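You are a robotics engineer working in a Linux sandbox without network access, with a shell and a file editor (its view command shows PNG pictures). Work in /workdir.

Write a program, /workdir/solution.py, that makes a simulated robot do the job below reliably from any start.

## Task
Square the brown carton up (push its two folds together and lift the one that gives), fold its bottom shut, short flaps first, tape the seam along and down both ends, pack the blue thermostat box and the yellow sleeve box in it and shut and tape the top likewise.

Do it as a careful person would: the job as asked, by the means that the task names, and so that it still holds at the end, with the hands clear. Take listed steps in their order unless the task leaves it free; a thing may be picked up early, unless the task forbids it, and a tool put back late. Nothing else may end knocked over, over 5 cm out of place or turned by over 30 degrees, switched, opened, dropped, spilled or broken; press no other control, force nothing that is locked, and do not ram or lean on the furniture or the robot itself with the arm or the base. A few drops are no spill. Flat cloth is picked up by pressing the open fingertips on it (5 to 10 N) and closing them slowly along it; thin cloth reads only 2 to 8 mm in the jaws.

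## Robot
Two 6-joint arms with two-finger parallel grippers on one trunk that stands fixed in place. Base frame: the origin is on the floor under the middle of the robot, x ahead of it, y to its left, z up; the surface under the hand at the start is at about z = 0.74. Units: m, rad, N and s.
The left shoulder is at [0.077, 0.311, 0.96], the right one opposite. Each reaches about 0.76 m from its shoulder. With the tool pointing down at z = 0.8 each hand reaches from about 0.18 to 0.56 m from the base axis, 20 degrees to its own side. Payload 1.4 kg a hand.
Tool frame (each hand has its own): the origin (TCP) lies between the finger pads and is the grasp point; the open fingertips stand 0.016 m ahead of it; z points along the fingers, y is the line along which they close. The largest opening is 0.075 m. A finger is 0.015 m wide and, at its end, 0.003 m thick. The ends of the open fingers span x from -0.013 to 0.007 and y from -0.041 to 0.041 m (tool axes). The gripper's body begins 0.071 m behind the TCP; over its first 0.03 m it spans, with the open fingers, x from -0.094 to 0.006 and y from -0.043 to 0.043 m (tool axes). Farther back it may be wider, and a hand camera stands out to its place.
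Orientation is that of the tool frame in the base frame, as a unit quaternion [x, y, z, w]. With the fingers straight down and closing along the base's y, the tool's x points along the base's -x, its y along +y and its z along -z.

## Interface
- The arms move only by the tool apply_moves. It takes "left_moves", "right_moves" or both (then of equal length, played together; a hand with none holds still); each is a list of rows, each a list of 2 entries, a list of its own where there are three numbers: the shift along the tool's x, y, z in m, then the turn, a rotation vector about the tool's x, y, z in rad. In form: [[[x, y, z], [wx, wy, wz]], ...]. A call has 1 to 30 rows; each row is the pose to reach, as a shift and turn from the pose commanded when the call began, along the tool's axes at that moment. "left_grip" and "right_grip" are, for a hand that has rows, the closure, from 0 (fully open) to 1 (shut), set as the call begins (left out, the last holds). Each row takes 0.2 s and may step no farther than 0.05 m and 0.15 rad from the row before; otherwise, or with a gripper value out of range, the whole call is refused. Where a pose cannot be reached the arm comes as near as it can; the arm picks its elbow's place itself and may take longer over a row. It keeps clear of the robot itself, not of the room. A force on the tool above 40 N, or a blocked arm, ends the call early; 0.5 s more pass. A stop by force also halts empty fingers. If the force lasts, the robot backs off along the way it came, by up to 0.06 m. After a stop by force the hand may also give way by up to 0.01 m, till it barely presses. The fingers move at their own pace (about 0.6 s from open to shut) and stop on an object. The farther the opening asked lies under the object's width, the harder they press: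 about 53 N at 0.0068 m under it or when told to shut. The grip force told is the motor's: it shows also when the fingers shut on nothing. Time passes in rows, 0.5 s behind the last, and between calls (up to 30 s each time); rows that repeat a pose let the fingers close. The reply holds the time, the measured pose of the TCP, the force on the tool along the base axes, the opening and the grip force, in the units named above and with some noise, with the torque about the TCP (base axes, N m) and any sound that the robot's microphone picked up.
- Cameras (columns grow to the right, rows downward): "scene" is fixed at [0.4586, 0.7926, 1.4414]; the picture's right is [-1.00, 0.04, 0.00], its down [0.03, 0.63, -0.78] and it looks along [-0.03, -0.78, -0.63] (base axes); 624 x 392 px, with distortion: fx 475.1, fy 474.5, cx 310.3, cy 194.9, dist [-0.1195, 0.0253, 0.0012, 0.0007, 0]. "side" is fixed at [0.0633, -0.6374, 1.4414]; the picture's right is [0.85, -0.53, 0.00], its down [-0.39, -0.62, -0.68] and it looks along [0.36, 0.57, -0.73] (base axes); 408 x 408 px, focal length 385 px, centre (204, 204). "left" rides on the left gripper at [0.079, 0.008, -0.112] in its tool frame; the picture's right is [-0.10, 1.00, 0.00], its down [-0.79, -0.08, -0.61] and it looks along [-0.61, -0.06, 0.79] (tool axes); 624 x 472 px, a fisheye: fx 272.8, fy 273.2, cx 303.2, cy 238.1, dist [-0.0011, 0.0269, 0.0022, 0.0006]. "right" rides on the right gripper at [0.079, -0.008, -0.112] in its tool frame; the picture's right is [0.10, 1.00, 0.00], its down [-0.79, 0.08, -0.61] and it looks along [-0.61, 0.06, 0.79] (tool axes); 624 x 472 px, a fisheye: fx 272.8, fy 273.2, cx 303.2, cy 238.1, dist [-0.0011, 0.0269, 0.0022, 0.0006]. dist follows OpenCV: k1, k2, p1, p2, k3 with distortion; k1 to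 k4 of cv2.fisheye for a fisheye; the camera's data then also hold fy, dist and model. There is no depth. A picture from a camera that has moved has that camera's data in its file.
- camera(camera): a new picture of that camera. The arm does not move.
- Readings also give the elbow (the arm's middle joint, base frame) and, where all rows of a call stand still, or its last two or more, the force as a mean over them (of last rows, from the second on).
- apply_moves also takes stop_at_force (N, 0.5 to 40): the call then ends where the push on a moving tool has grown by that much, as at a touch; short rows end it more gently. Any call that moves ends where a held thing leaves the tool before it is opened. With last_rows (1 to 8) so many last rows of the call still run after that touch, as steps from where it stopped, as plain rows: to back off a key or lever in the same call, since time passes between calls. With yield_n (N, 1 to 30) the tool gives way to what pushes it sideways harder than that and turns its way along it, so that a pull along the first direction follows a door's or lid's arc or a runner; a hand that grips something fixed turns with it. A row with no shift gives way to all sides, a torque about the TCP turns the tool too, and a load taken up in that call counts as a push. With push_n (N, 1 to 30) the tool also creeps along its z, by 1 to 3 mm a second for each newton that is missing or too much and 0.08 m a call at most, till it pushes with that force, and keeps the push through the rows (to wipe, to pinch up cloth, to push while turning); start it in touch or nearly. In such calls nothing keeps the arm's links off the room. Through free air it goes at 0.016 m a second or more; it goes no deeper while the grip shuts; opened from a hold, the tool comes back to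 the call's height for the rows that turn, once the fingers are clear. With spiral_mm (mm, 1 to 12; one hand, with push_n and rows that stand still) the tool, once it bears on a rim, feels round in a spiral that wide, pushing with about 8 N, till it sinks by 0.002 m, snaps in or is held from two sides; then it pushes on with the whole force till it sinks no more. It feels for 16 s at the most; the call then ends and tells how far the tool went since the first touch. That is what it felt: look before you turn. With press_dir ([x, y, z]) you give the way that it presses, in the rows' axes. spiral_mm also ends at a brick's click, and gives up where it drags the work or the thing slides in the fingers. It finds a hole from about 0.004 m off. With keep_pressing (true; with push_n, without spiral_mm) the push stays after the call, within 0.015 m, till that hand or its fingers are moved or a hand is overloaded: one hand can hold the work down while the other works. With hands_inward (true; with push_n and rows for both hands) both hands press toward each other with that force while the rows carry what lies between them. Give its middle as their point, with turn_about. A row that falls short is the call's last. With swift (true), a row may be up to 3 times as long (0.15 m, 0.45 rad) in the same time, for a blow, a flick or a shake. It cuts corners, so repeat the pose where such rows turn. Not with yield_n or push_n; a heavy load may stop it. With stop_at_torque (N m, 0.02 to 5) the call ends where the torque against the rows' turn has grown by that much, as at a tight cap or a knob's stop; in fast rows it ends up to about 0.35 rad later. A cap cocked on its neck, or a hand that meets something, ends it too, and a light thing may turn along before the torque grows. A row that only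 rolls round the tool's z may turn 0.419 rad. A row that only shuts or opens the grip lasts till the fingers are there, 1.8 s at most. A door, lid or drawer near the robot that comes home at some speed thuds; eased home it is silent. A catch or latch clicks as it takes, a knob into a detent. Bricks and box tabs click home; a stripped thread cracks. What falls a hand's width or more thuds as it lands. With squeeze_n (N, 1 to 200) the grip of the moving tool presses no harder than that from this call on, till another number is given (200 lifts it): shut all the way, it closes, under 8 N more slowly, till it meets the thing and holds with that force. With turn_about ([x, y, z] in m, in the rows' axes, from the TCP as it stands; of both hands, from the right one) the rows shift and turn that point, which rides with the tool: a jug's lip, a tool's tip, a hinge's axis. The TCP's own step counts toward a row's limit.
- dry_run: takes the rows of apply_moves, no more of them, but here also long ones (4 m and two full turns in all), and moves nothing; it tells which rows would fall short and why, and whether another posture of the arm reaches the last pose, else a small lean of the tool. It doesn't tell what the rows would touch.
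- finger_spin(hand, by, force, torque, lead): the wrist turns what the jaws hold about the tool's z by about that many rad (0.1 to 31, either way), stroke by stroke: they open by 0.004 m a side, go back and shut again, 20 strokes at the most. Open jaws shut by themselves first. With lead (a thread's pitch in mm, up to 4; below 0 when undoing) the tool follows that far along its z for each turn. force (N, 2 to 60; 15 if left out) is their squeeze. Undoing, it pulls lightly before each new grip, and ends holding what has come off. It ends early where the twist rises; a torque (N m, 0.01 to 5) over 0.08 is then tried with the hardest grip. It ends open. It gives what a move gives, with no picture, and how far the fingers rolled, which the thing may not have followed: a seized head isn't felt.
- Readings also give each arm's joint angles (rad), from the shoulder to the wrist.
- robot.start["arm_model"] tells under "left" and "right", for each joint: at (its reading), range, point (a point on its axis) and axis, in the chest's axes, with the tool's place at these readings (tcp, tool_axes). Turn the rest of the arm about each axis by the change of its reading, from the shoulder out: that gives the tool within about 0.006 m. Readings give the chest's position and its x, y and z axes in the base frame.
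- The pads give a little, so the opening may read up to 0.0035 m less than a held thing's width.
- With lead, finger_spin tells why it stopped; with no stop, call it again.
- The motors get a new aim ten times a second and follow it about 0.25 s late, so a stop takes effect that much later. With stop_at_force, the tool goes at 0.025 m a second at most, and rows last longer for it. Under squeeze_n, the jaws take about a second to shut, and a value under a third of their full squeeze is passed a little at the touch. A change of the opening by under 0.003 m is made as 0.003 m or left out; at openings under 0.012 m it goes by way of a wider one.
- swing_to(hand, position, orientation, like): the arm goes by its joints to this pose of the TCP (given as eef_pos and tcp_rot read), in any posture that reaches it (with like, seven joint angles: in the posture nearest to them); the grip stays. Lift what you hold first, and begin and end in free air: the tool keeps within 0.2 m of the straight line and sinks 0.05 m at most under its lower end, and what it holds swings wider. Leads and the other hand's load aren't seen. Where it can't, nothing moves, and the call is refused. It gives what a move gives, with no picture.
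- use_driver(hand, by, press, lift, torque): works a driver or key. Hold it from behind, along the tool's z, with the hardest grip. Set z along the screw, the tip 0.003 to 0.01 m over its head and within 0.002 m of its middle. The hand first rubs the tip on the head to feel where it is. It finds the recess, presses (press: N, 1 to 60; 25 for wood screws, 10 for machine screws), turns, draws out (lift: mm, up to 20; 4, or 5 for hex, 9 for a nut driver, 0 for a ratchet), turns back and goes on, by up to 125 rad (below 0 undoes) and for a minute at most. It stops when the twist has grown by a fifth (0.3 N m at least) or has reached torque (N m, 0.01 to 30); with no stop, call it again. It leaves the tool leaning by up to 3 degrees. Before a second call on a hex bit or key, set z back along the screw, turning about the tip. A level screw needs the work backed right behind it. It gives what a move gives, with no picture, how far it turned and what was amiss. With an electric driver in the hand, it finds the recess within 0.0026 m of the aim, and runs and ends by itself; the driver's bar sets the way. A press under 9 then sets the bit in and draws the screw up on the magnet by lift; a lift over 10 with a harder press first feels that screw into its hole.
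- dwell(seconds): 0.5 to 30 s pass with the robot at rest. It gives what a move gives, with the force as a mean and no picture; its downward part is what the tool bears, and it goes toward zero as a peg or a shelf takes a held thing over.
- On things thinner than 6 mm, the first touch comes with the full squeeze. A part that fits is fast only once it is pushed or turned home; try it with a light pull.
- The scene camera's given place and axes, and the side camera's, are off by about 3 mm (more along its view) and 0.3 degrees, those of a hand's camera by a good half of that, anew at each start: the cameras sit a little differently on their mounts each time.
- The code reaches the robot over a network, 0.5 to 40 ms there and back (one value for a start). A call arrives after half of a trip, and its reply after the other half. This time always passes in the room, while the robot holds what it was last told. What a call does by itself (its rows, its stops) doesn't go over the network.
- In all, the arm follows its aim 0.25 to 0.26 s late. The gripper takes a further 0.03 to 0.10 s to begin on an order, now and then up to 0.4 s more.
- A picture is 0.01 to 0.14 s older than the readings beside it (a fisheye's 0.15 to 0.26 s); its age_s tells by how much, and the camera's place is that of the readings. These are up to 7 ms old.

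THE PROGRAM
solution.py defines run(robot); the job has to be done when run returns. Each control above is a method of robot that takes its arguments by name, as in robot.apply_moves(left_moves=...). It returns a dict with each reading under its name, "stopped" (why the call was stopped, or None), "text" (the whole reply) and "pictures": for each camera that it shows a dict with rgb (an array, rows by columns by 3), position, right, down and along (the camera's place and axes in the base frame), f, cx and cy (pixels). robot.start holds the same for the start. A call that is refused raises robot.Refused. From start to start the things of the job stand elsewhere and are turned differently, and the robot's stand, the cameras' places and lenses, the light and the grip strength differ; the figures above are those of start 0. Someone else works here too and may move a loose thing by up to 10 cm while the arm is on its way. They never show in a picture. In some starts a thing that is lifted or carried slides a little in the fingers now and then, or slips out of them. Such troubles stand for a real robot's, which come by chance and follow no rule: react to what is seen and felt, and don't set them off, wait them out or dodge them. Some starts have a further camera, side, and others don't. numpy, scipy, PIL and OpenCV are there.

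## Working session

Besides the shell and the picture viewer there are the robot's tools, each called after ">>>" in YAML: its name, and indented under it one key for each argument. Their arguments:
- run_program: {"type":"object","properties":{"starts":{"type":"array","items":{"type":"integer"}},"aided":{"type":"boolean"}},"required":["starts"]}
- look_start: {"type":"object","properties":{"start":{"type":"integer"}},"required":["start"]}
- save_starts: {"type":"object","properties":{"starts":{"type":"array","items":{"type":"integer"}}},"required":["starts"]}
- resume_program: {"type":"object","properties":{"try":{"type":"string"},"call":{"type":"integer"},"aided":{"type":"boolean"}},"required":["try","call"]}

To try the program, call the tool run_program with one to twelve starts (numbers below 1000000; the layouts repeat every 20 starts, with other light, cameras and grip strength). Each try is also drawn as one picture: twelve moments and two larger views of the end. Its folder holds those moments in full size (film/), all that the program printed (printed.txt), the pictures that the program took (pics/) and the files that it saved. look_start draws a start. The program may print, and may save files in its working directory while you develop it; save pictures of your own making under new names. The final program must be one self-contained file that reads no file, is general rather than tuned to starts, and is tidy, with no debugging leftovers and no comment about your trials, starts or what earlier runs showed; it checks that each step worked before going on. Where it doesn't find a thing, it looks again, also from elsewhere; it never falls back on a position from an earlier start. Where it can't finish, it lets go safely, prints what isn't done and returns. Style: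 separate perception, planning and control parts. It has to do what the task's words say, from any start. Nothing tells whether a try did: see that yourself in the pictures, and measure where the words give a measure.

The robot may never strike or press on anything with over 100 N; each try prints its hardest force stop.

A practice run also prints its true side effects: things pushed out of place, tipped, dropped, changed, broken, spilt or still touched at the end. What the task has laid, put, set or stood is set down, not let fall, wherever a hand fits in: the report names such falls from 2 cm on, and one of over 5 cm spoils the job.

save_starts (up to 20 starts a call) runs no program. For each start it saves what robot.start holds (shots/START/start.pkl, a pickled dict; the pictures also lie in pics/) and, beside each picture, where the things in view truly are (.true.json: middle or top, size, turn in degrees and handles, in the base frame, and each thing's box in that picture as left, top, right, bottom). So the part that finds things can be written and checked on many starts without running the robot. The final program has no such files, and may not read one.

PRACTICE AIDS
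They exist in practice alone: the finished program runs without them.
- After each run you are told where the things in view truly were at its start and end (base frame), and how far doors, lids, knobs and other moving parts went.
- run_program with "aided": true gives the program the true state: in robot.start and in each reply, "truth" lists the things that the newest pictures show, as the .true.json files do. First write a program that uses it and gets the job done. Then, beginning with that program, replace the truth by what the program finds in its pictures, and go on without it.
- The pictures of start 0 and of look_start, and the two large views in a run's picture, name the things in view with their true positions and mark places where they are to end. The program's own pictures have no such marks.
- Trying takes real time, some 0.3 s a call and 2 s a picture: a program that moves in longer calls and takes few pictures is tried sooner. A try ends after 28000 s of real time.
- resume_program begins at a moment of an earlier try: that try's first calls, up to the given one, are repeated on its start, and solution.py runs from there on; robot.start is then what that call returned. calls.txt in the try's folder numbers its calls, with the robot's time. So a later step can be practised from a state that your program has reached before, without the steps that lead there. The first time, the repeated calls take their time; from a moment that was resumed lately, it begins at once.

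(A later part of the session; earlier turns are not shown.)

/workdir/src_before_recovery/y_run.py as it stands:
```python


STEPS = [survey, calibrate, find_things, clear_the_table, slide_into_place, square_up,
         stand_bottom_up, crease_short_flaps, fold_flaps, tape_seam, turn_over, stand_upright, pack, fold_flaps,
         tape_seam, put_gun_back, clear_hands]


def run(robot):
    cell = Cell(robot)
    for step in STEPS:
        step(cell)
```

View /workdir/v/a.png

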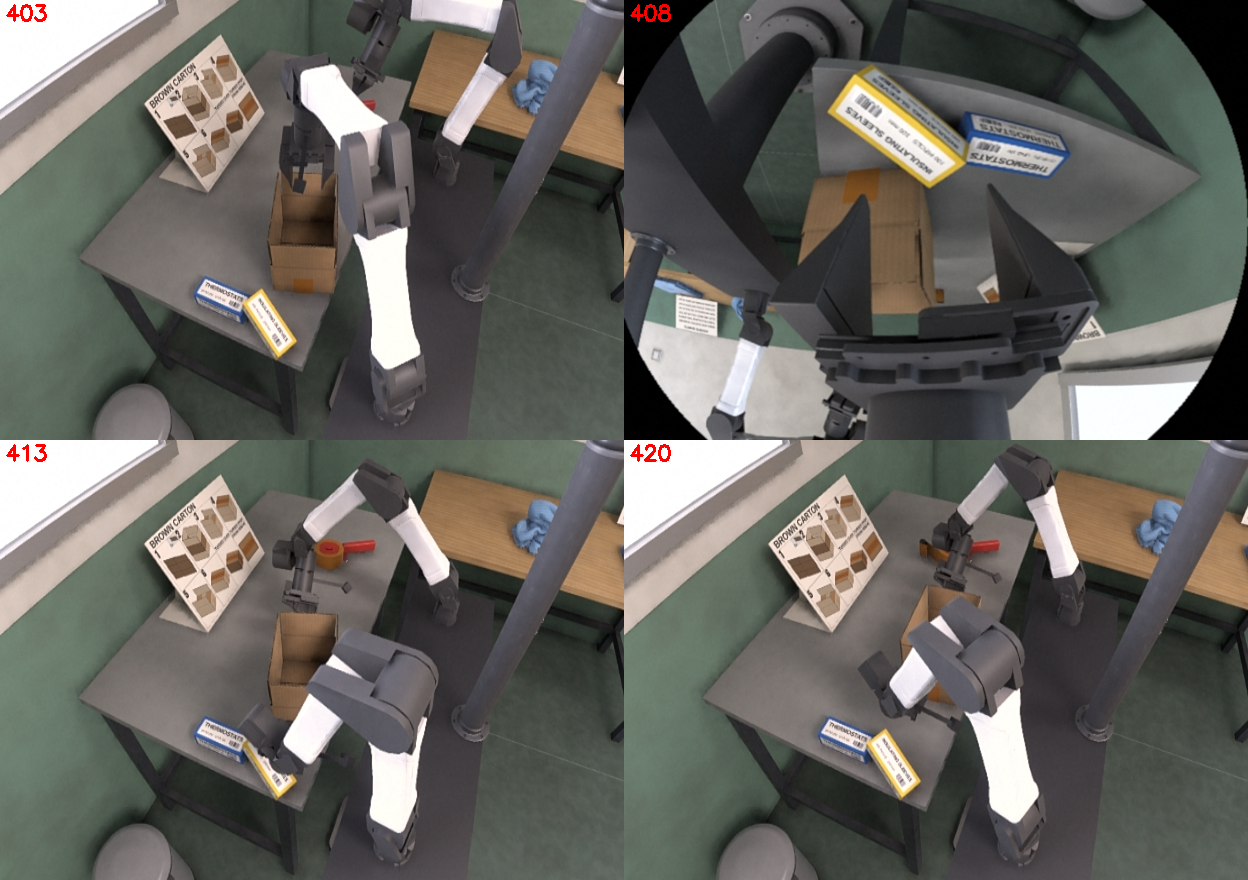

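```bash
cd /workdir && dev/lq 088_start1110 300 330 '^#|!!|TEXT|^inside|^ \[.* l ' | sed -E 's/ e\[.*F\[[^]]*\]//; s/ t=[0-9]+//' | grep -v "carton q" | cut -c1-120; echo; dev/lq 088_start1111 439 470 '^#|!!|TEXT|^inside|^ \[.* l ' | sed -E 's/ e\[.*F\[[^]]*\]//; s/ t=[0-9]+//' | grep -v "carton q"| cut -c1-120
```

```text
 [300] l [ .359 -.008 .853] w.053
!! INJECT box left [ .359 -.008 .853]
 [301] l [ .359 -.008 .853] w.075
 [302] l [ .359 -.008 .853] w.000
!! retry injected slip
 [303] l [ .359 -.008 .853] w.038
 [304] l [ .359 -.008 .854] w.038
 [306] l [ .359 -.008 .892] w.038
 [307] l [ .362 -.01 .98 ] w.066
inside [1.]
# [311] fit51 yellow q=.82 x=.361 y=-.009 yaw=109 sd3.7 err [-2. -1. 0.] yaw -.7 tilt 0
 [312] l [ .36 -.009 .979] w.071
 [316] l [ .359 -.01 .787] w.071
 [317] l [ .361 -.01 .787] w.053
 [318] l [ .361 -.009 .98 ] w.053
 [319] l [ .361 -.009 .98 ] w.053
# [323] fit54 yellow q=.80 x=.003 y=.000 z=.040 yaw=-0 pitch=1 sd1.1 err [-1. 1. -1.] yaw -.3 tilt 14
 [324] l [ .359 -.01 .789] w.053
 [326] l [ .359 -.01 .789] w.066
 [327] l [ .361 -.01 .979] w.066
inside [1.]
# [329] fit55 yellow q=.82 x=.361 y=-.008 yaw=110 sd3.7 err [-2. -1. 0.] yaw -.4 tilt 0

 [439] l [ .366 -.011 .98 ] w.053
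!! INJECT box left [ .366 -.011 .98 ]
 [440] l [ .366 -.011 .981] w.075
 TEXT ['heard: thud']
 [441] l [ .367 -.011 .983] w.000
!! retry injected slip
 [442] l [ .366 -.011 .983] w.038
 [443] l [ .367 -.012 .983] w.038
 [445] l [ .367 -.012 .982] w.066
inside [1.]
# [449] fit77 yellow q=.67 x=.370 y=-.015 yaw=109 sd3.0 err [2. 1. 0.] yaw 1.3 tilt 0
 [450] l [ .361 -.009 .978] w.071
 [454] l [ .366 -.007 .826] w.071
 [455] l [ .367 -.007 .826] w.053
 [456] l [ .368 -.008 .979] w.053
 [457] l [ .363 -.008 .98 ] w.053
# [461] fit80 yellow q=1.00 x=-.007 y=.001 z=.041 yaw=2 pitch=1 sd1.2 err [ 1. 1. -2.] yaw .5 tilt 14
 [462] l [ .36 -.009 .83 ] w.053
 [464] l [ .361 -.009 .83 ] w.066
 [465] l [ .364 -.009 .978] w.066
inside [1.]
# [467] fit81 yellow q=.66 x=.368 y=-.016 yaw=108 sd3.0 err [4. 2. 0.] yaw 1.0 tilt 0
 [468] l [.31 .121 .905] w.000
```

```bash
cd /workdir && ls src dev && wc -l src/* && cat src/y_run.py && cat src/x_exp.py
```

```text
dev:
build.sh
calfit.py
cam.py
camfits.pkl
cl
col.py
crop.sh
ctl.py
ed.py
ends
exp1.py
exp10.py
exp11.py
exp12.py
exp13.py
exp14.py
exp15.py
exp16.py
exp17.py
exp18.py
exp19.py
exp2.py
exp20.py
exp21.py
exp22.py
exp23.py
exp24.py
exp25.py
exp3.py
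exp4.py
exp5.py
exp5b.py
exp6.py
exp7.py
exp8.py
exp9.py
fake.py
final.sh
fl
gun.py
inject.py
kin.py
layouts.json
lg
lg.sh
lib.py
lq
mk.sh
mock.py
mock2.py
mock3.py
mock_extra.py
mont.py
move_defs.py
old_t_cal.py
opt_tape.py
pv
py
rec.py
show.sh
sm
sol.py
sp
sq.py
t.py
tp

src:
a_geom.py
b_things.py
c_see.py
d_plan.py
e_ways.py
f_control.py
g_steps.py
h_carton.py
i_flaps.py
j_tape.py
x_exp.py
y_run.py
z_dev.py
   328 src/a_geom.py
   279 src/b_things.py
   416 src/c_see.py
   174 src/d_plan.py
   577 src/e_ways.py
   265 src/f_control.py
   197 src/g_steps.py
   215 src/h_carton.py
    89 src/i_flaps.py
   223 src/j_tape.py
    32 src/x_exp.py
   119 src/y_run.py
    88 src/z_dev.py
  3002 total


# ---------------------------------------------------------------------------------------------
# The job: its order, and what is done when a step fails
# ---------------------------------------------------------------------------------------------

def back_off(cell, hand):
    """Draws a hand back, as far as may be along its fingers, until it is clear of everything."""
    body = cell.body
    if hand in cell.engaged and body.opening[hand] > 0.0012:
        body.grip([hand], AJAR)
    cell.engaged.discard(hand)
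    for _ in range(5):
        room, pose = cell.room(hand), body.pose(hand)
        if room.gap(body.q[hand]) > 0.012:
            return
        ways = [pose.backed(0.035).raised(0.005), pose.backed(0.02).raised(0.02), pose.raised(0.03)]
        if cell.held[hand] and cell.held[hand].name == "tape gun":
            ways.reverse()
        rooms = {hand: cell.room(hand, cell.things)}
        body.move(step=0.012, **{hand: [choose(
            ways, lambda way: ease(rooms, {hand: [way]}), "draw back", 0.008, -1)]})


def free_hands(cell):
    """Breaks off what the hands are doing. They let the carton go and set down what they hold."""
    cell.body.adrift.update(HANDS)
    for hand in HANDS:
        if cell.held[hand] and not holds(cell, hand):
            cell.lost[cell.held[hand].name] = hand
            let_go(cell, hand, 0.5)
    for hand in HANDS:
        with suppress(Stopped):
            cell.body.relax(hand)
    for hand in HANDS[::-1]:
        with suppress(Trouble):
            back_off(cell, hand)
    for hand in HANDS:
        if cell.held[hand] and cell.taken_from[hand].p[2] > TABLE + CARD:
            cell.taken_from[hand] = on_table(*SLOTS[0])
        if cell.held[hand]:
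            put(cell, hand, cell.taken_from[hand])


def find_lost(cell, name, hand):
    thing, found = cell.things[name], None
    cell.unknown = [UNKNOWN]
    if name in BOXES and cell.things["carton"].upright:
        go_over_carton(cell, 0.12)
        found = find_inside(cell, thing)
    cell.things[name] = found or cell.seek(thing.fallen(), (hand,), 0.2, 180)
    cell.unknown = []


def recover(cell):
    """Frees the hands and finds out how things stand."""
    touched = bool(cell.engaged) or any(thing.name == "carton" for thing in cell.alternatives)
    free_hands(cell)
    if touched:
        cell.expect(cell.things["carton"].sprung(), *cell.alternatives)
        cell.rest(*HANDS)
        cell.look("carton")
    for name in list(cell.lost):
        find_lost(cell, name, cell.lost[name])
        del cell.lost[name]


def clear_hands(cell):
    cell.rest(*HANDS)


JOB = {"finding the things": [survey, calibrate, find_things],
       "squaring the carton up": [clear_the_table, slide_into_place, square_up, stand_bottom_up],
       "folding the bottom shut": [crease_short_flaps, fold_flaps],
       "taping the bottom": [tape_seam],
       "packing the boxes": [turn_over, pack],
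       "folding the top shut": [crease_short_flaps, fold_flaps],
       "taping the top": [tape_seam],
       "putting the tape gun back": [put_gun_back],
       "taking the hands clear": [clear_hands]}
ATTEMPTS = 4


def do_step(cell, step):
    for attempt in range(ATTEMPTS):
        try:
            if attempt:
                recover(cell)
            return step(cell)
        except Trouble as trouble:
            log('!! retry', trouble) #dev
            if attempt == ATTEMPTS - 1:
                raise


def lay_down_here(cell):
    """Sets what could not be taken to its place down right under the hand."""
    for hand in filter(cell.held.get, HANDS):
        base = cell.body.pose(hand) @ cell.held[hand].base
        set_down(cell, hand, on_table(*base.p[:2], base.yaw))


def give_up(cell):
    """Leaves the table as safe and tidy as it still can be."""
    for step in (free_hands, lay_down_here, recover, put_gun_back, free_hands, clear_hands):
        with suppress(Exception):
            step(cell)


def run(robot):
    cell, to_do = Cell(robot), list(JOB)
    try:
        while to_do:
            for step in JOB[to_do[0]]:
                do_step(cell, step)
            del to_do[0]
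    except Exception as error:
        print(f"Stopped: {error}. Not done: {', '.join(to_do)}.")
        give_up(cell)

# ---- fault injection (practice only)
_I = dict(cell=None, rng=None, n=dict(box=0, gun=0, card=0))
HAZARD, MOST = dict(box=0.014, gun=0.0012, card=0.005), dict(box=3, gun=1, card=2)
_ci = Cell.__init__
def _init(s, robot):
    _ci(s, robot); _I['cell'] = s; _I['rng'] = np.random.default_rng(int(abs(sum(robot.start['pictures']['scene']['position'])) * 1e4))
Cell.__init__ = _init
_pl = Body._play
def _play(s, rows, closure, **options):
    c = _I['cell']
    for h in rows:
        kind = ('gun' if c.held[h].name == 'tape gun' else 'box') if c.held[h] else 'card' if h in c.engaged and s.closure[h] == 1 else None
        if kind and s.opening[h] > 0.0012 and closure is None and len(rows) == 1 and s.aims[h].apart(rows[h][-1])[0] > 0.015 and _I['n'][kind] < MOST[kind]:
            k = _I['rng'].geometric(HAZARD[kind])
            if k < len(rows[h]):
                _I['n'][kind] += 1; _pl(s, {h: rows[h][:k]}, None); log('!! INJECT', kind, h, s.pose(h).p)
                for cl in (0.0 if kind == 'box' else 0.5 if kind == 'gun' else 0.8, 1.0):
                    with suppress(Stopped): _pl(s, {h: [s.aims[h].backed(0.045 * (kind == 'card') * (cl < 1))] * 4}, cl)
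                raise Stopped('injected slip')
    return _pl(s, rows, closure, **options)
Body._play = _play
_rw = raking_way
def raking_way(block, out, dip): return [p.shifted(X) for p in _rw(block, out, dip)]
_pm = plan_move
def plan_move(cell, thing, hand, spots):
    if thing.x > 0.57: raise Trouble('far')
    return _pm(cell, thing, hand, spots)
_fg = fetch_gun
def fetch_gun(cell):
    if cell.things['tape gun'].x > 0.52 and 'tape gun' not in cell.homes: rake(cell, 'tape gun')
    _fg(cell)
```

```bash
cd /workdir && cat src/f_control.py
```

```text
# ---------------------------------------------------------------------------------------------
# Control
# ---------------------------------------------------------------------------------------------

class Stopped(Trouble):
    """A move ended early."""


class Body:
    """Both arms. Poses that go in and out are true ones; 'aims' are what the robot is told, which
    allow for the arms' errors and for how far their soft joints yield to loads."""

    def __init__(self, robot):
        self.robot, self.arms = robot, dict(IDEAL)
        self._read(robot.start)
        self.aims = dict(self.readings)
        self.closure = {hand: 1 - self.opening[hand] / OPEN for hand in HANDS}
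        self.carried = {hand: [] for hand in HANDS}
        self.adrift, self.heard = set(), ""

    def _read(self, reply):
        self.readings = {hand: Pose(reply[hand + "_eef_pos"],
                                    Rotation.from_quat(reply[hand + "_tcp_rot"]).as_matrix())
                         for hand in HANDS}
        self.q = {hand: np.delete(reply[hand + "_joint angles"], 2) for hand in HANDS}
        self.opening = {hand: reply[hand + "_gripper_width"] for hand in HANDS}

    def pose(self, hand):
        return self.arms[hand].tool(self.q[hand])

    def lag(self, hand):
        """Distance and angle by which a hand is held back from its aim."""
        return self.aims[hand].apart(self.readings[hand])

    def spheres(self, hand):
        return self.arms[hand].spheres(self.q[hand], hand_spheres(self.opening[hand]))

    def aim(self, hand, pose):
        arm = self.arms[hand]
        q = arm.reach(pose)
        weights = [(weight * Z, pose @ point) for weight, point in self.carried[hand]]
        q = (q + arm.torques(q, getattr(pose, "loads", [])) * (1 / MOTOR_STIFFNESS + arm.give)
             + arm.torques(q, weights) * (1 / CARRYING_STIFFNESS + arm.give))
        return IDEAL[hand].tool(np.clip(q, JOINT_LOW + 0.005, JOINT_HIGH - 0.005))

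    def move(self, step=0.03, turn=7.0, rest=0, grip=None, warily=False, **ways):
        """Moves one hand or both, in step with each other, through the poses given under their
        names; each row is at most 'step' and 'turn' long. 'rest' rows let the arms settle."""
        ways = {hand: [self.aim(hand, pose) for pose in way] for hand, way in ways.items()}
        options = {"stop_at_force": 25} if warily else {}
        for _ in range(4):
            ways = self._play(self._rows(ways, step, turn, rest), grip, **options)
            if not any(ways.values()):
                return
        raise Stopped("a move stops again and again")

    def _rows(self, ways, step, turn, rest):
        rows, last = {hand: [] for hand in ways}, {hand: self.aims[hand] for hand in ways}
        for k in range(max(map(len, ways.values()))):
            goals = {hand: way[min(k, len(way) - 1)] for hand, way in ways.items()}
            lengths = np.array([last[hand].apart(goals[hand]) for hand in ways]) / [step, turn]
            shares = np.linspace(0, 1, int(lengths.max()) + 2)[1:]
            for hand in ways:
                rows[hand] += [last[hand].toward(goals[hand], share) for share in shares]
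            last = goals
        return {hand: rows[hand] + [last[hand]] * rest for hand in ways}

    def grip(self, hands, closure, squeeze=200, rows=4):
        """Sets the closure, from 0 (open) to 1 (shut), with the hands held still."""
        self._play({hand: [self.aims[hand]] * rows for hand in hands}, closure, squeeze_n=squeeze)

    def relax(self, hand):
        """Stops a hand from straining against what it holds."""
        self.move(rest=1, **{hand: [self.pose(hand)]})

    def _play(self, rows, closure, **options):
        """Returns the rows that are left after a stop that does no harm."""
        for first in range(0, len(next(iter(rows.values()))), 30):
            order = dict(options)
            for hand, poses in rows.items():
                steps = [self.aims[hand].inv() @ pose for pose in poses[first:first + 30]]
                order[hand + "_moves"] = [[s.p.tolist(), to_rotvec(s.R).tolist()] for s in steps]
                if closure is not None:
                    order[hand + "_grip"] = self.closure[hand] = float(closure)
            try:
                reply = self.robot.apply_moves(**order)
            except self.robot.Refused as refusal:
                raise Trouble(f"a move was refused: {refusal}") from refusal
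            self._read(reply)
            self.heard += "".join(line for line in reply["text"].splitlines() if "heard" in line)
            self.aims.update({hand: poses[:first + 30][-1] for hand, poses in rows.items()})
            log_move(self, rows, reply) #dev
            if reply["stopped"] or "out of reach" in reply["text"]:
                self.aims.update({hand: self.readings[hand] for hand in rows})
                self.adrift.update(rows)
                return self._after_stop(reply, {hand: rows[hand][first:] for hand in rows})
        return {}

    def _after_stop(self, reply, rows):
        """It does no harm if a row falls just short, or if something that merely touched open
        jaws leaves them."""
        brushed = re.search(r"row (\d+) \((\w+) hand\): the held", reply["stopped"] or "")
        short = re.search(r"row (\d+).*short by ([\d.]+) m and ([\d.]+) rad", reply["text"])
        if brushed and self.closure[brushed[2]] < 1:
            return {hand: poses[int(brushed[1]) - 1:] for hand, poses in rows.items()}
        if short and not reply["stopped"] and float(short[2]) < 0.012 and float(short[3]) < 0.15:
            done = int(short[1])
            if all(poses[done - 1].near(poses[-1], 0.001, 0.1) for poses in rows.values()):
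                return {}
            return {hand: poses[done:] for hand, poses in rows.items()}
        raise Stopped(f"a move stopped: {reply['stopped'] or 'out of reach'}")

    def follow(self, hand, knots, grip=None, rest=3):
        """Runs through a joint-space route in free air."""
        count = int(np.abs(np.diff(knots, axis=0)).max(axis=1).sum() / 0.1) + 2
        way = [self.arms[hand].tool(q) for q in sample_routes(knots[None], count)[0][1:]]
        self.move(step=0.045, turn=8.3, rest=rest, grip=grip, **{hand: way})
        if hand in self.adrift and not self.carried[hand]:
            self.aims[hand] = self.readings[hand]
            self.adrift.discard(hand)


UNKNOWN = Block(Pose([0.55, -0.2, TABLE]), [0.8, 1.4, 0.12])
RESTS = {hand: Pose([0.27, 0.47 * SIDE[hand], 1.0], rz(35 * SIDE[hand]) @ DOWN) for hand in HANDS}


class Cell:
    """The robot and what it knows of the table: moves that keep clear, looks that keep track."""

    def __init__(self, robot):
        self.body = Body(robot)
        self.eyes = Eyes(robot, self.body)
        self.things, self.alternatives, self.unknown = {}, [], [UNKNOWN]
        self.held, self.taken_from, self.homes = dict.fromkeys(HANDS), {}, {}
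        self.engaged, self.lost, self.packed = set(), {}, []

    # Moving

    def obstacles(self, *ignored):
        return [block for name, thing in self.things.items() if name not in ignored
                for block in thing.solids()]

    def room(self, hand, ignored=(), opening=None, held=None, alone=False):
        body, held = self.body, held or self.held[hand]
        spheres = [hand_spheres(body.opening[hand] if opening is None else opening)]
        if held:
            spheres += [block.spheres() for block in held.but(origin=Pose()).solids()]
        other = None if alone else (self.room(OTHER[hand], alone=True), body.q[OTHER[hand]])
        blocks = self.unknown + self.obstacles(*ignored)
        return Room(body.arms[hand], np.vstack(spheres), blocks, other)

    def rooms(self, *ignored, opening=0.0):
        """For planning: each arm's room without the other arm."""
        return {hand: self.room(hand, ignored, opening, alone=True) for hand in HANDS}

    def barred(self, hand, q):
        """Whether the other arm is in the way of these joint angles."""
        room = self.room(hand)
        return room.gap_to(q, *room.other) < WANTED_GAP

    def travel(self, hand, goal, grip=None):
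        """Takes a hand to a pose, or to joint angles, by a clear way."""
        body = self.body
        q = body.arms[hand].reach(goal) if isinstance(goal, Pose) else goal
        if self.barred(hand, q):
            self.rest(OTHER[hand])
        room = self.room(hand, opening=None if grip is None else OPEN * (1 - grip))
        body.follow(hand, find_route(room, body.q[hand], q), grip)

    def take_up(self, stances, grip):
        """Takes the hands to their poses, first the one whose way is free."""
        arms = self.body.arms
        for hand in sorted(stances, key=lambda h: self.barred(h, arms[h].joints(stances[h]))):
            self.travel(hand, stances[hand], grip)

    def rest(self, *hands):
        for hand in hands:
            if self.free(hand) and self.body.pose(hand).apart(RESTS[hand])[0] > 0.02:
                q = self.body.arms[hand].joints(RESTS[hand])
                self.body.follow(hand, find_route(self.room(hand), self.body.q[hand], q))

    def free(self, hand):
        return not self.held[hand] and hand not in self.engaged

    def go_to_view(self, hand, target, towards, **limits):
        """Takes the hand's camera near a place, to where it has the target in view."""
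        q, places = viewpoints(self.room(hand), self.eyes.mounts[hand], np.array(target), **limits)
        cost = (np.linalg.norm(places - towards, axis=1)
                + 0.03 * np.linalg.norm(q - self.body.q[hand], axis=1))
        self.travel(hand, q[np.argmin(cost)])

    # Looking

    def view(self, hand, target, towards, **limits):
        self.go_to_view(hand, target, towards, **limits)
        return self.eyes.take(hand)

    def screen(self, pictures, name):
        """Tells the pictures what may hide the named thing."""
        blocks = self.obstacles(name)
        for hand, held in self.held.items():
            if held:
                blocks += held.but(origin=self.body.pose(hand)).solids()
        for picture in pictures:
            picture.screens = [block.grown(0.006) for block in blocks]

    def measure(self, guesses, pictures, distance=0.14, turn=40):
        """Fits the best of some guesses at a thing, from where they are or else from wherever they
        are found near there. Returns nothing unless the pictures show it well."""
        self.screen(pictures, guesses[0].name)
        fits = [Fit(guess, guess.doubts, pictures) for guess in guesses]
        if max(fit.quality for fit in fits) < 0.8:
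            fits += [Fit(search(guess, pictures, distance, turn)[0], guess.doubts, pictures)
                     for guess in guesses]
        fit = max(fits, key=lambda f: f.match.sum() * f.quality)
        log_fit(fit) #dev
        vague = max(fit.errors["x"], fit.errors["y"], 0.002 * fit.errors["yaw"]) > 0.006
        return None if vague or fit.quality < 0.55 else fit.thing

    def expect(self, carton, *others):
        """Notes what the carton is about to become. The next look also tries what it was."""
        self.alternatives = [self.things["carton"], *others]
        self.things["carton"] = carton

    def look(self, name, hands=HANDS):
        """Brings a thing up to date. If need be, the hands go where they see it better."""
        guesses = [self.things[name]] + [t for t in self.alternatives if t.name == name]
        found = self.measure(guesses, self.eyes.take("scene", *hands))
        self.things[name] = found or self.seek(guesses, hands)
        self.alternatives = [t for t in self.alternatives if t.name != name]
        return self.things[name]

    def seek(self, guesses, hands=HANDS, distance=0.14, turn=40):
        """Looks for a thing from several sides until it is found."""
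        middle = np.mean([block.pose.p for block in guesses[0].blocks()], axis=0)
        pictures = []
        for round_, azimuth in enumerate((100, 160, 60)):
            for hand in list(filter(self.free, hands)) or filter(self.free, HANDS):
                place = middle + 0.3 * heading(SIDE[hand] * azimuth, -50)
                with suppress(Trouble):
                    pictures += self.view(hand, middle, place, far=0.5)
            found = self.measure(guesses, pictures + self.eyes.take(*self.eyes.fixed),
                                 distance * (1 + round_), min(turn * (1 + round_ / 2), 180))
            if found:
                return found
            hands = HANDS
        raise Trouble(f"the {guesses[0].name} is not to be seen")

    def approach(self, name, plan, *arguments, grip=1, eyes=None):
        """Takes the hands near a thing and looks at it from there, over again until it is where it
        was expected. plan(cell, thing, *arguments) gives the hands' stances and the details of what
        they are to do. Returns the thing and these details."""
        stances, details = plan(self, self.things[name], *arguments)
        for _ in range(4):
            expected = self.things[name]
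            self.take_up(stances, grip)
            thing = self.look(name, eyes or tuple(stances))
            stances, details = plan(self, thing, *arguments)
            if thing.moved_from(expected) < 0.02:
                self.take_up({hand: stance for hand, stance in stances.items()
                              if not self.body.pose(hand).near(stance, 0.03, 16)}, grip)
                return thing, details
        raise Trouble(f"the {name} does not stay in its place")
```

```bash
cd /workdir && cat src/b_things.py src/g_steps.py
```

```text
# ---------------------------------------------------------------------------------------------
# The things of the job, as sets of blocks with a few named measures
# ---------------------------------------------------------------------------------------------

class Thing:
    """Something on the table or, with the tool's pose as its origin, in a hand.

    Its measures are attributes; but() gives a changed copy. blocks() are the parts that have its
    colour, solids() all that an arm could run into. 'doubts' tells which measures may have changed
    since it was last seen, and by about how much; 'play' tells the same while it is in a hand.
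    """

    origin = Pose(Z * TABLE)
    x = y = z = yaw = pitch = roll = 0.0
    doubts = {"x": 0.02, "y": 0.02, "yaw": 8}

    def __init__(self, **measures):
        self.__dict__.update(measures)

    def but(self, **measures):
        return type(self)(**{**self.__dict__, **measures})

    @property
    def base(self):
        turn = rz(self.yaw) @ ry(self.pitch) @ rx(self.roll)
        return self.origin @ Pose([self.x, self.y, self.z], turn)

    def at(self, pose):
        """A copy with its base at this pose."""
        local = self.origin.inv() @ pose
        angles = Rotation.from_matrix(local.R).as_euler("ZYX", degrees=True)
        return self.but(**dict(zip(("x", "y", "z", "yaw", "pitch", "roll"), [*local.p, *angles])))

    def moved_from(self, other):
        """How far it lies from another estimate; a degree counts as 2 mm."""
        distance, angle = self.base.apart(other.base)
        return distance + 0.002 * angle

    def fallen(self):
        """The ways in which it may lie after a fall."""
        return [self]

    def solids(self):
        return self.blocks()

    def probes(self):
        """Points in its base frame, and whether they show its colour (1) or not (-1)."""
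        blocks = self.blocks()
        areas = np.array([np.sort(block.half)[1:].prod() for block in blocks])
        rng = np.random.default_rng(0)
        points = [block.pose @ (block.half * 0.95 * np.sin(rng.uniform(-1.6, 1.6, (count, 3))))
                  for block, count in zip(blocks, np.ceil(70 * areas / areas.sum()).astype(int))]
        points = self.base.inv() @ np.vstack(points)
        return points, np.ones(len(points))


BOXES = {"yellow sleeve box": "yellow", "blue thermostat box": "blue"}
BOX_SIZE = np.array([0.135, 0.054, 0.04])


class Box(Thing):
    """One of the boxes to pack, with x along it."""

    on_side = False
    squeeze, weight, centre = 24, 2.0, Z * BOX_SIZE[2] / 2
    play = {"x": 0.012, "y": 0.002, "z": 0.008, "yaw": 2, "pitch": 10}

    @property
    def size(self):
        return BOX_SIZE[[0, 2, 1]] if self.on_side else BOX_SIZE

    @property
    def thickness(self):
        return self.size[1]

    def fallen(self):
        return [self.but(on_side=False), self.but(on_side=True)]

    def blocks(self):
        return [Block(self.base @ Pose(Z * self.size[2] / 2), self.size)]

    def grasps(self, tilts=(0, -15, 15, -30, 30, -45, -55), shifts=(0, -0.025, 0.025)):
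        """The tool's poses across it, the plainest first."""
        styles = sorted(product((0, 180), tilts, shifts),
                        key=lambda style: abs(style[1]) + 1300 * abs(style[2]))
        return [Pose(R=rz(turn)) @ Pose([shift, 0, self.size[2] - 0.011], ry(tilt) @ DOWN)
                for turn, tilt, shift in styles]

    def tipping_edges(self):
        """The y of the edges over which it can be laid flat."""
        return self.thickness / 2, -self.thickness / 2


HANDLE, HANDLE_SIZE = np.array([-0.0888, -0.017, 0.029]), np.array([0.13, 0.0215, 0.032])
ROLL = np.array([0.0353, 0.0093, 0.029])
ROLLER = np.array([0.1415, -0.05, 0.029])
HUB_RADIUS = 0.0365


class Gun(Thing):
    """The tape gun, with x from the handle to the nose. It is known by its red. It lies on its side
    plate unless a fall has left it 'rolled' onto an edge or onto its other side."""

    name, colour, rolled = "tape gun", "red", 0
    squeeze, weight, centre = 200, 5.0, np.array([0.018, 0, 0.029])
    play = {"x": 0.008, "y": 0.002, "z": 0.005, "yaw": 2, "pitch": 8, "roll": 2}
    HEIGHTS_AND_PITCHES = {0: (0.029, 0), 180: (0.027, -5), 90: (0.046, -7), -90: (0.05, -21)}

    @property
    def on_side(self):
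        return abs(self.rolled) == 90

    @property
    def thickness(self):
        return HANDLE_SIZE[2 if self.on_side else 1]

    @property
    def pose(self):
        height, pitch = self.HEIGHTS_AND_PITCHES[self.rolled]
        return self.base @ Pose(Z * height, ry(pitch) @ rx(self.rolled)) @ Pose(-Z * ROLL[2])

    def fallen(self):
        return [self.but(rolled=rolled) for rolled in self.HEIGHTS_AND_PITCHES]

    def blocks(self):
        pose, across = self.pose, 2 * HUB_RADIUS * 0.987
        hub = [Block(pose @ Pose(ROLL + Z * 0.023, rz(turn)), [across, across * 0.199, 0.001])
               for turn in np.arange(0, 180, 22.5)]
        if self.rolled == 180:
            hub = [Block(pose @ Pose(ROLL + [0, 0.012 + width / 2, -0.023]), [length, width, 0.001])
                   for length, width in ((0.064, 0.008), (0.05, 0.016), (0.028, 0.023))]
        return hub + [Block(pose @ Pose(HANDLE), HANDLE_SIZE - 0.004 * (1 - axis))
                      for axis in (X, Y, Z)]

    def solids(self):
        pose = self.pose
        roll = [Block(pose @ Pose(ROLL, rz(turn)), [0.107, 0.044, 0.058])
                for turn in (0, 45, 90, 135)]
        return roll + [Block(pose @ Pose([0.113, -0.037, 0.029]), [0.081, 0.05, 0.058]),
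                       Block(pose @ Pose(HANDLE), HANDLE_SIZE)]

    def grasp(self, dip, camera=-1, along=-0.064, depth=0.003):
        """The tool's pose across the handle, with its camera toward the nose (1) or away (-1)."""
        handle = self.base.inv() @ self.pose @ Pose([along, *HANDLE[1:]], rx(-self.rolled))
        return handle @ Pose(-Z * depth, frame(heading(0, dip), camera * X))

    def grasps(self):
        return ([self.grasp(dip, camera) for dip in (76, 62, 90) for camera in (-1, 1)]
                + [self.grasp(52), self.grasp(42), self.grasp(105, 1, -0.07)]
                + [self.grasp(120, 1, -0.08), self.grasp(132, 1, -0.095)])

    def tipping_edges(self):
        return [np.sign(self.rolled) * ROLL[2]]


class Leaflet(Thing):
    """The instruction board, leaning back from its foot. It is known by its brown drawings."""

    name, colour = "leaflet", "card"
    DRAWINGS = ((0.152, 0.195, 0.07, 0.05), (0.05, 0.195, 0.08, 0.03), (-0.15, 0.242, 0.06, 0.025),
                (0.057, 0.087, 0.06, 0.02), (-0.043, 0.075, 0.075, 0.05),
                (-0.145, 0.067, 0.085, 0.062))
    BLANKS = [(0, y, z) for y in np.linspace(-0.19, 0.19, 9) for z in (0.015, 0.14, 0.285)]

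    @property
    def board(self):
        return self.base @ Pose(R=ry(28))

    def blocks(self):
        return [Block(self.board @ Pose([0, y, z]), [0.001, width, height])
                for y, z, width, height in self.DRAWINGS]

    def solids(self):
        return [Block(self.board @ Pose([0.01, 0, 0.152]), [0.024, 0.42, 0.304]),
                Block(self.base @ Pose([0.135, 0, 0.07]), [0.12, 0.42, 0.14])]

    def probes(self):
        points, signs = super().probes()
        blanks = self.base.inv() @ self.board @ self.BLANKS
        return np.vstack([points, blanks]), np.concatenate([signs, -np.ones(len(blanks))])


LENGTH, WIDTH, HEIGHT, FLAP, CARD = 0.21, 0.15, 0.101, 0.075, 0.0036
FLAPS = ("near", "left", "far", "right")


class Carton(Thing):
    """The tube of four walls with its flaps.

    Its own frame has x across, y along the seam and z along the tube, toward the four flaps that
    are being worked on. These are named as seen from the robot and bent inward by so many degrees;
    'under' is the bend of the four at the other end. 'wall' is 90 when it is square. It lies with
    its z toward the robot, or stands.
    """

    lying, wall, under, sway = False, 90.0, 0.0, 0.0
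    near = left = far = right = 0.0
    name, colour = "carton", "card"

    @property
    def upright(self):
        return self.under > 45 and not self.lying

    @property
    def shut(self):
        return min(self.near, self.far) > 80

    @property
    def doubts(self):
        loose = {name: 8 for name in FLAPS if getattr(self, name) < 90}
        doubts = dict(Thing.doubts) if self.lying else {**Thing.doubts, **loose}
        if self.under < 45 and not self.lying:
            doubts["sway"] = 3
        if self.under < 45 and self.wall > 5 and loose:
            doubts["wall"] = 11
        return doubts

    @property
    def pose(self):
        if self.lying:
            return self.base @ Pose(Z * (CARD + WIDTH * sin(self.wall) / 2), ry(-90))
        below = FLAP if self.under < 45 else CARD / 2
        return self.base @ Pose(Z * below, ry(self.sway)) @ Pose(Z * HEIGHT / 2)

    @property
    def rim(self):
        """The frame at the middle of the long flaps' hinges."""
        return self.pose @ Pose(Z * HEIGHT / 2)

    def walls(self):
        """For each wall its length and its frame: x outward, y along it."""
        h, s = WIDTH * sin(self.wall) / 2, WIDTH * cos(self.wall) / 2
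        walls = {"near": (LENGTH, (-h, s), 180), "far": (LENGTH, (h, -s), 0),
                 "left": (WIDTH, (0, LENGTH / 2), self.wall),
                 "right": (WIDTH, (0, -LENGTH / 2), self.wall + 180)}
        pose = self.pose
        return {name: (length, pose @ Pose([*at, 0], rz(turn)) @ Pose(X * CARD / 2))
                for name, (length, at, turn) in walls.items()}

    def hinge(self, name):
        """The frame on a flap's hinge: x outward, z along the unbent flap."""
        length, wall = self.walls()[name]
        return wall @ Pose(Z * (HEIGHT / 2 - CARD * (length == WIDTH)))

    def flap(self, name, bend):
        """The same frame, turned with the flap."""
        return self.hinge(name) @ Pose(R=ry(-bend))

    def sheared(self, wall, fixed):
        """A copy with another wall angle, in which the named wall has stayed in its place."""
        other = self.but(wall=wall)
        shift = self.walls()[fixed][1].p - other.walls()[fixed][1].p
        return other.but(x=self.x + shift[0], y=self.y + shift[1])

    def sprung(self):
        """A copy in which folded flaps have sprung back."""
        return self.but(**{name: min(getattr(self, name), 48.0) for name in FLAPS})

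    def blocks(self):
        blocks = []
        for name, (length, wall) in self.walls().items():
            half = HEIGHT / 2 - CARD * (length == WIDTH)
            blocks.append(Block(wall, [CARD, length, 2 * half]))
            for end, bend in ((np.eye(3), getattr(self, name)), (rx(180), self.under)):
                hinge = wall @ Pose(end[:, 2] * half, end @ ry(-bend))
                blocks.append(Block(hinge @ Pose(Z * FLAP / 2), [CARD, length - 0.005, FLAP]))
        return blocks

    def hull(self):
        """One block round it."""
        pose = self.pose
        corners = pose.inv() @ np.vstack([block.corners() for block in self.blocks()])
        low, high = corners.min(axis=0), corners.max(axis=0)
        return Block(pose @ Pose((low + high) / 2), high - low)


FLAT = Carton(lying=True, wall=2.0)


# ---------------------------------------------------------------------------------------------
# Steps: getting ready
# ---------------------------------------------------------------------------------------------

def survey(cell):
    """Finds the carton and the leaflet from the fixed cameras, with the arms aside if need be."""
    for attempt in range(3):
        pictures = cell.eyes.take(*cell.eyes.fixed, *HANDS[:2 * attempt])
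        carton, scores = search(FLAT, pictures, turn=60)
        if scores.max() > 0.7:
            break
        if attempt == 0:
            cell.rest(*HANDS)
        else:
            cell.travel("right", Pose([0.3, -0.3, 1.05], ry(-25) @ DOWN))
    else:
        raise Trouble("the carton is not to be seen")
    cell.things["carton"] = carton
    find_leaflet(cell, pictures)


def find_leaflet(cell, pictures):
    cell.screen(pictures, "leaflet")
    leaflet, scores = search(Leaflet(), pictures, turn=45)
    if scores.max() > 0.55:
        cell.things["leaflet"] = leaflet
        log("leaflet", leaflet.x, leaflet.y, leaflet.yaw, scores) #dev


def calibrate(cell):
    """Learns how each arm truly stands, by looking at the flat carton in several postures."""
    body, eyes, doubts = cell.body, cell.eyes, Thing.doubts
    for hand in ("right", "left"):
        cell.rest(OTHER[hand])
        pictures = eyes.take(*eyes.fixed)
        carton = cell.measure([cell.things["carton"]], pictures)
        if hand == "right" or (carton and carton.moved_from(cell.things["carton"]) > 0.015):
            cell.things["carton"], doubts = carton or cell.things["carton"], Thing.doubts
        carton = cell.things["carton"]
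        postures, _ = viewpoints(cell.room(hand), eyes.mounts[hand], carton.pose.p,
                                 far=0.45 if hand == "left" else 0.36, steepness=32)
        for q in spread_out(postures, body.q[hand], 5):
            cell.travel(hand, q)
            pictures += eyes.take(hand)
            pictures[-1].doubt = (0.0012, 0.2)
        pictures += eyes.take("scene")
        cell.screen(pictures, "carton")
        fit = Calibration(hand, carton, doubts, pictures)
        log_fit(fit); log("cal", hand, fit.arm.offsets / DEG, (fit.arm.base - IDEAL[hand].base) * 1e3, fit.arm.mount_error * [1e3, 1e3, 1e3, 1, 1, 1]) #dev
        if fit.quality < 0.7 or (fit.match < 0.4 * fit.seen - 5).any():
            raise Trouble("the pictures of the carton do not agree")
        body.arms[hand], cell.things["carton"] = fit.arm, fit.thing
        doubts = {"x": 0.0005, "y": 0.0005, "yaw": 0.15}


def find_things(cell):
    """Finds the boxes and the tape gun. The calibrated cameras look where the fixed ones point."""
    cell.rest("right")
    pictures = cell.view("left", [0.46, 0.05, TABLE], [0.33, 0.15, 1.1], near=0.33, far=0.45)
    pictures += cell.view("right", [0.44, -0.6, TABLE], [0.33, -0.55, 1.05], near=0.3, far=0.42)
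    pictures += cell.eyes.take(*cell.eyes.fixed)
    find_leaflet(cell, pictures)
    wanted = [(Box(name=name, colour=colour), 90) for name, colour in BOXES.items()]
    for thing, turn in wanted + [(Gun(), 180)]:
        cell.screen(pictures, thing.name)
        thing = search(thing, pictures, turn=turn)[0]
        hand = "left" if thing.y > -0.2 else "right"
        cell.things[thing.name] = (cell.measure([thing], pictures)
                                   or cell.seek([thing], (hand,), 0.4, turn))
    cell.unknown = []


# ---------------------------------------------------------------------------------------------
# Steps: taking, putting and moving loose things
# ---------------------------------------------------------------------------------------------

def close_on(cell, hand, name, grasp):
    """Shuts the hand on a thing, at this pose in the thing's frame. Returns whether it has it."""
    body, thing = cell.body, cell.things[name]
    body.grip([hand], 1, thing.squeeze, rows=7)
    if abs(body.opening[hand] - thing.thickness) > 0.006:
        body.grip([hand], 0.1)
        return False
    held = cell.held[hand] = cell.things.pop(name).but(origin=Pose()).at(grasp.inv())
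    body.carried[hand] = [(held.weight, held.base @ held.centre)]
    cell.taken_from[hand] = thing.base
    cell.homes.setdefault(name, thing.base)
    return True


def take(cell, hand, name, plan, *arguments):
    """Grasps a box or the gun as the plan says. Returns the plan's details."""
    thing, (grasp, details) = cell.approach(name, plan_taking, hand, plan, *arguments, grip=0)
    pose = thing.base @ grasp
    cell.body.move(step=0.018, rest=2, warily=True, **{hand: [hover(pose, 0.005), pose]})
    if not close_on(cell, hand, name, grasp):
        cell.body.move(rest=2, **{hand: [hover(pose, 0.005), hover(pose)]})
        cell.alternatives += thing.fallen()
        raise Trouble(f"the {name} is not between the fingers")
    return details


def lift(cell, hand, height):
    pose = cell.taken_from[hand].raised(height) @ cell.held[hand].base.inv()
    cell.body.move(step=0.012, rest=1, **{hand: [pose]})


def holds(cell, hand):
    return abs(cell.body.opening[hand] - cell.held[hand].thickness) < 0.01


def feel_and_look(cell, hand):
    """Checks that the hand still holds its thing, and measures how it sits in the fingers."""
    held, (picture,) = cell.held[hand], cell.eyes.take(hand)
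    if not holds(cell, hand):
        raise Trouble(f"the {held.name} has slipped out of the fingers")
    tool = cell.body.arms[hand].tool(picture.joints)
    picture.doubt = (0.001, 0.15)
    fit = Fit(held.but(origin=tool), held.play, [picture], (40, 24, 12, 6, 4))
    log_fit(fit) #dev
    if fit.quality > 0.5:
        cell.held[hand] = fit.thing.but(origin=Pose())
    return cell.held[hand]


def let_go(cell, hand, closure=0.0):
    """Opens the hand; its thing is then taken to lie under it."""
    body, held = cell.body, cell.held[hand]
    thing = held.but(origin=Thing.origin).at(body.pose(hand) @ held.base)
    cell.things[held.name] = thing.but(z=0.0, pitch=0.0, roll=0.0)
    cell.held[hand], body.carried[hand] = None, []
    body.grip([hand], closure)
    return cell.things[held.name]


def set_down(cell, hand, place):
    """Lowers the thing in the hand from just above a place, and lets go."""
    body = cell.body
    pose = place @ feel_and_look(cell, hand).base.inv()
    body.move(step=0.008, rest=2, **{hand: [pose.raised(0.012), pose]})
    body.carried[hand] = []
    body.move(step=0.006, **{hand: [pose]})
    name = let_go(cell, hand).name
    body.move(step=0.02, rest=2, **{hand: [hover(pose, 0.005), hover(pose)]})
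    cell.look(name, (hand,))


def put(cell, hand, place):
    cell.travel(hand, place.raised(0.035) @ cell.held[hand].base.inv())
    set_down(cell, hand, place)


def move_thing(cell, hand, name, spots):
    place = take(cell, hand, name, plan_move, spots)
    lift(cell, hand, 0.035)
    put(cell, hand, place)


def lay_flat(cell, hand, name):
    way = take(cell, hand, name, plan_laying_flat)
    cell.body.move(step=0.008, turn=4, rest=2, **{hand: way[:-1]})
    cell.alternatives += let_go(cell, hand).fallen()
    cell.body.move(step=0.008, rest=2, **{hand: [way[-1], way[-1].raised(0.03)]})
    cell.look(name, (hand,))


def rake(cell, name):
    """Draws a thing that is too far away to be grasped nearer, with a fingertip."""
    thing, ways = cell.approach(name, plan_raking)
    cell.homes.setdefault(name, thing.base)
    cell.body.move(step=0.012, rest=2, **ways)
    cell.look(name, tuple(ways))


def advance(cell, things, *goals):
    """Does the best that can be done to bring one of the things nearer to where it is wanted. Each
    goal is a hand with the spots where it may put a thing."""
    for (hand, spots), thing in product(goals, things):
        if thing.on_side and possible(plan_laying_flat, cell, thing, hand):
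            return lay_flat(cell, hand, thing.name)
        if not thing.on_side and possible(plan_move, cell, thing, hand, spots):
            return move_thing(cell, hand, thing.name, spots)
    return rake(cell, max(things, key=lambda thing: thing.x).name)


def clear_the_table(cell):
    """Lines the boxes up on the left, out of the way. The right hand passes on a far one."""
    for _ in range(8):
        boxes = [cell.things[name] for name in BOXES if name in cell.things]
        waiting = sorted((box for box in boxes if not in_slot(box)), key=lambda box: -box.y)
        if not waiting:
            return
        advance(cell, waiting, ("left", SLOTS), ("right", HANDOVERS))
        cell.rest("right")
    raise Trouble("the boxes do not stay where they are put")
```

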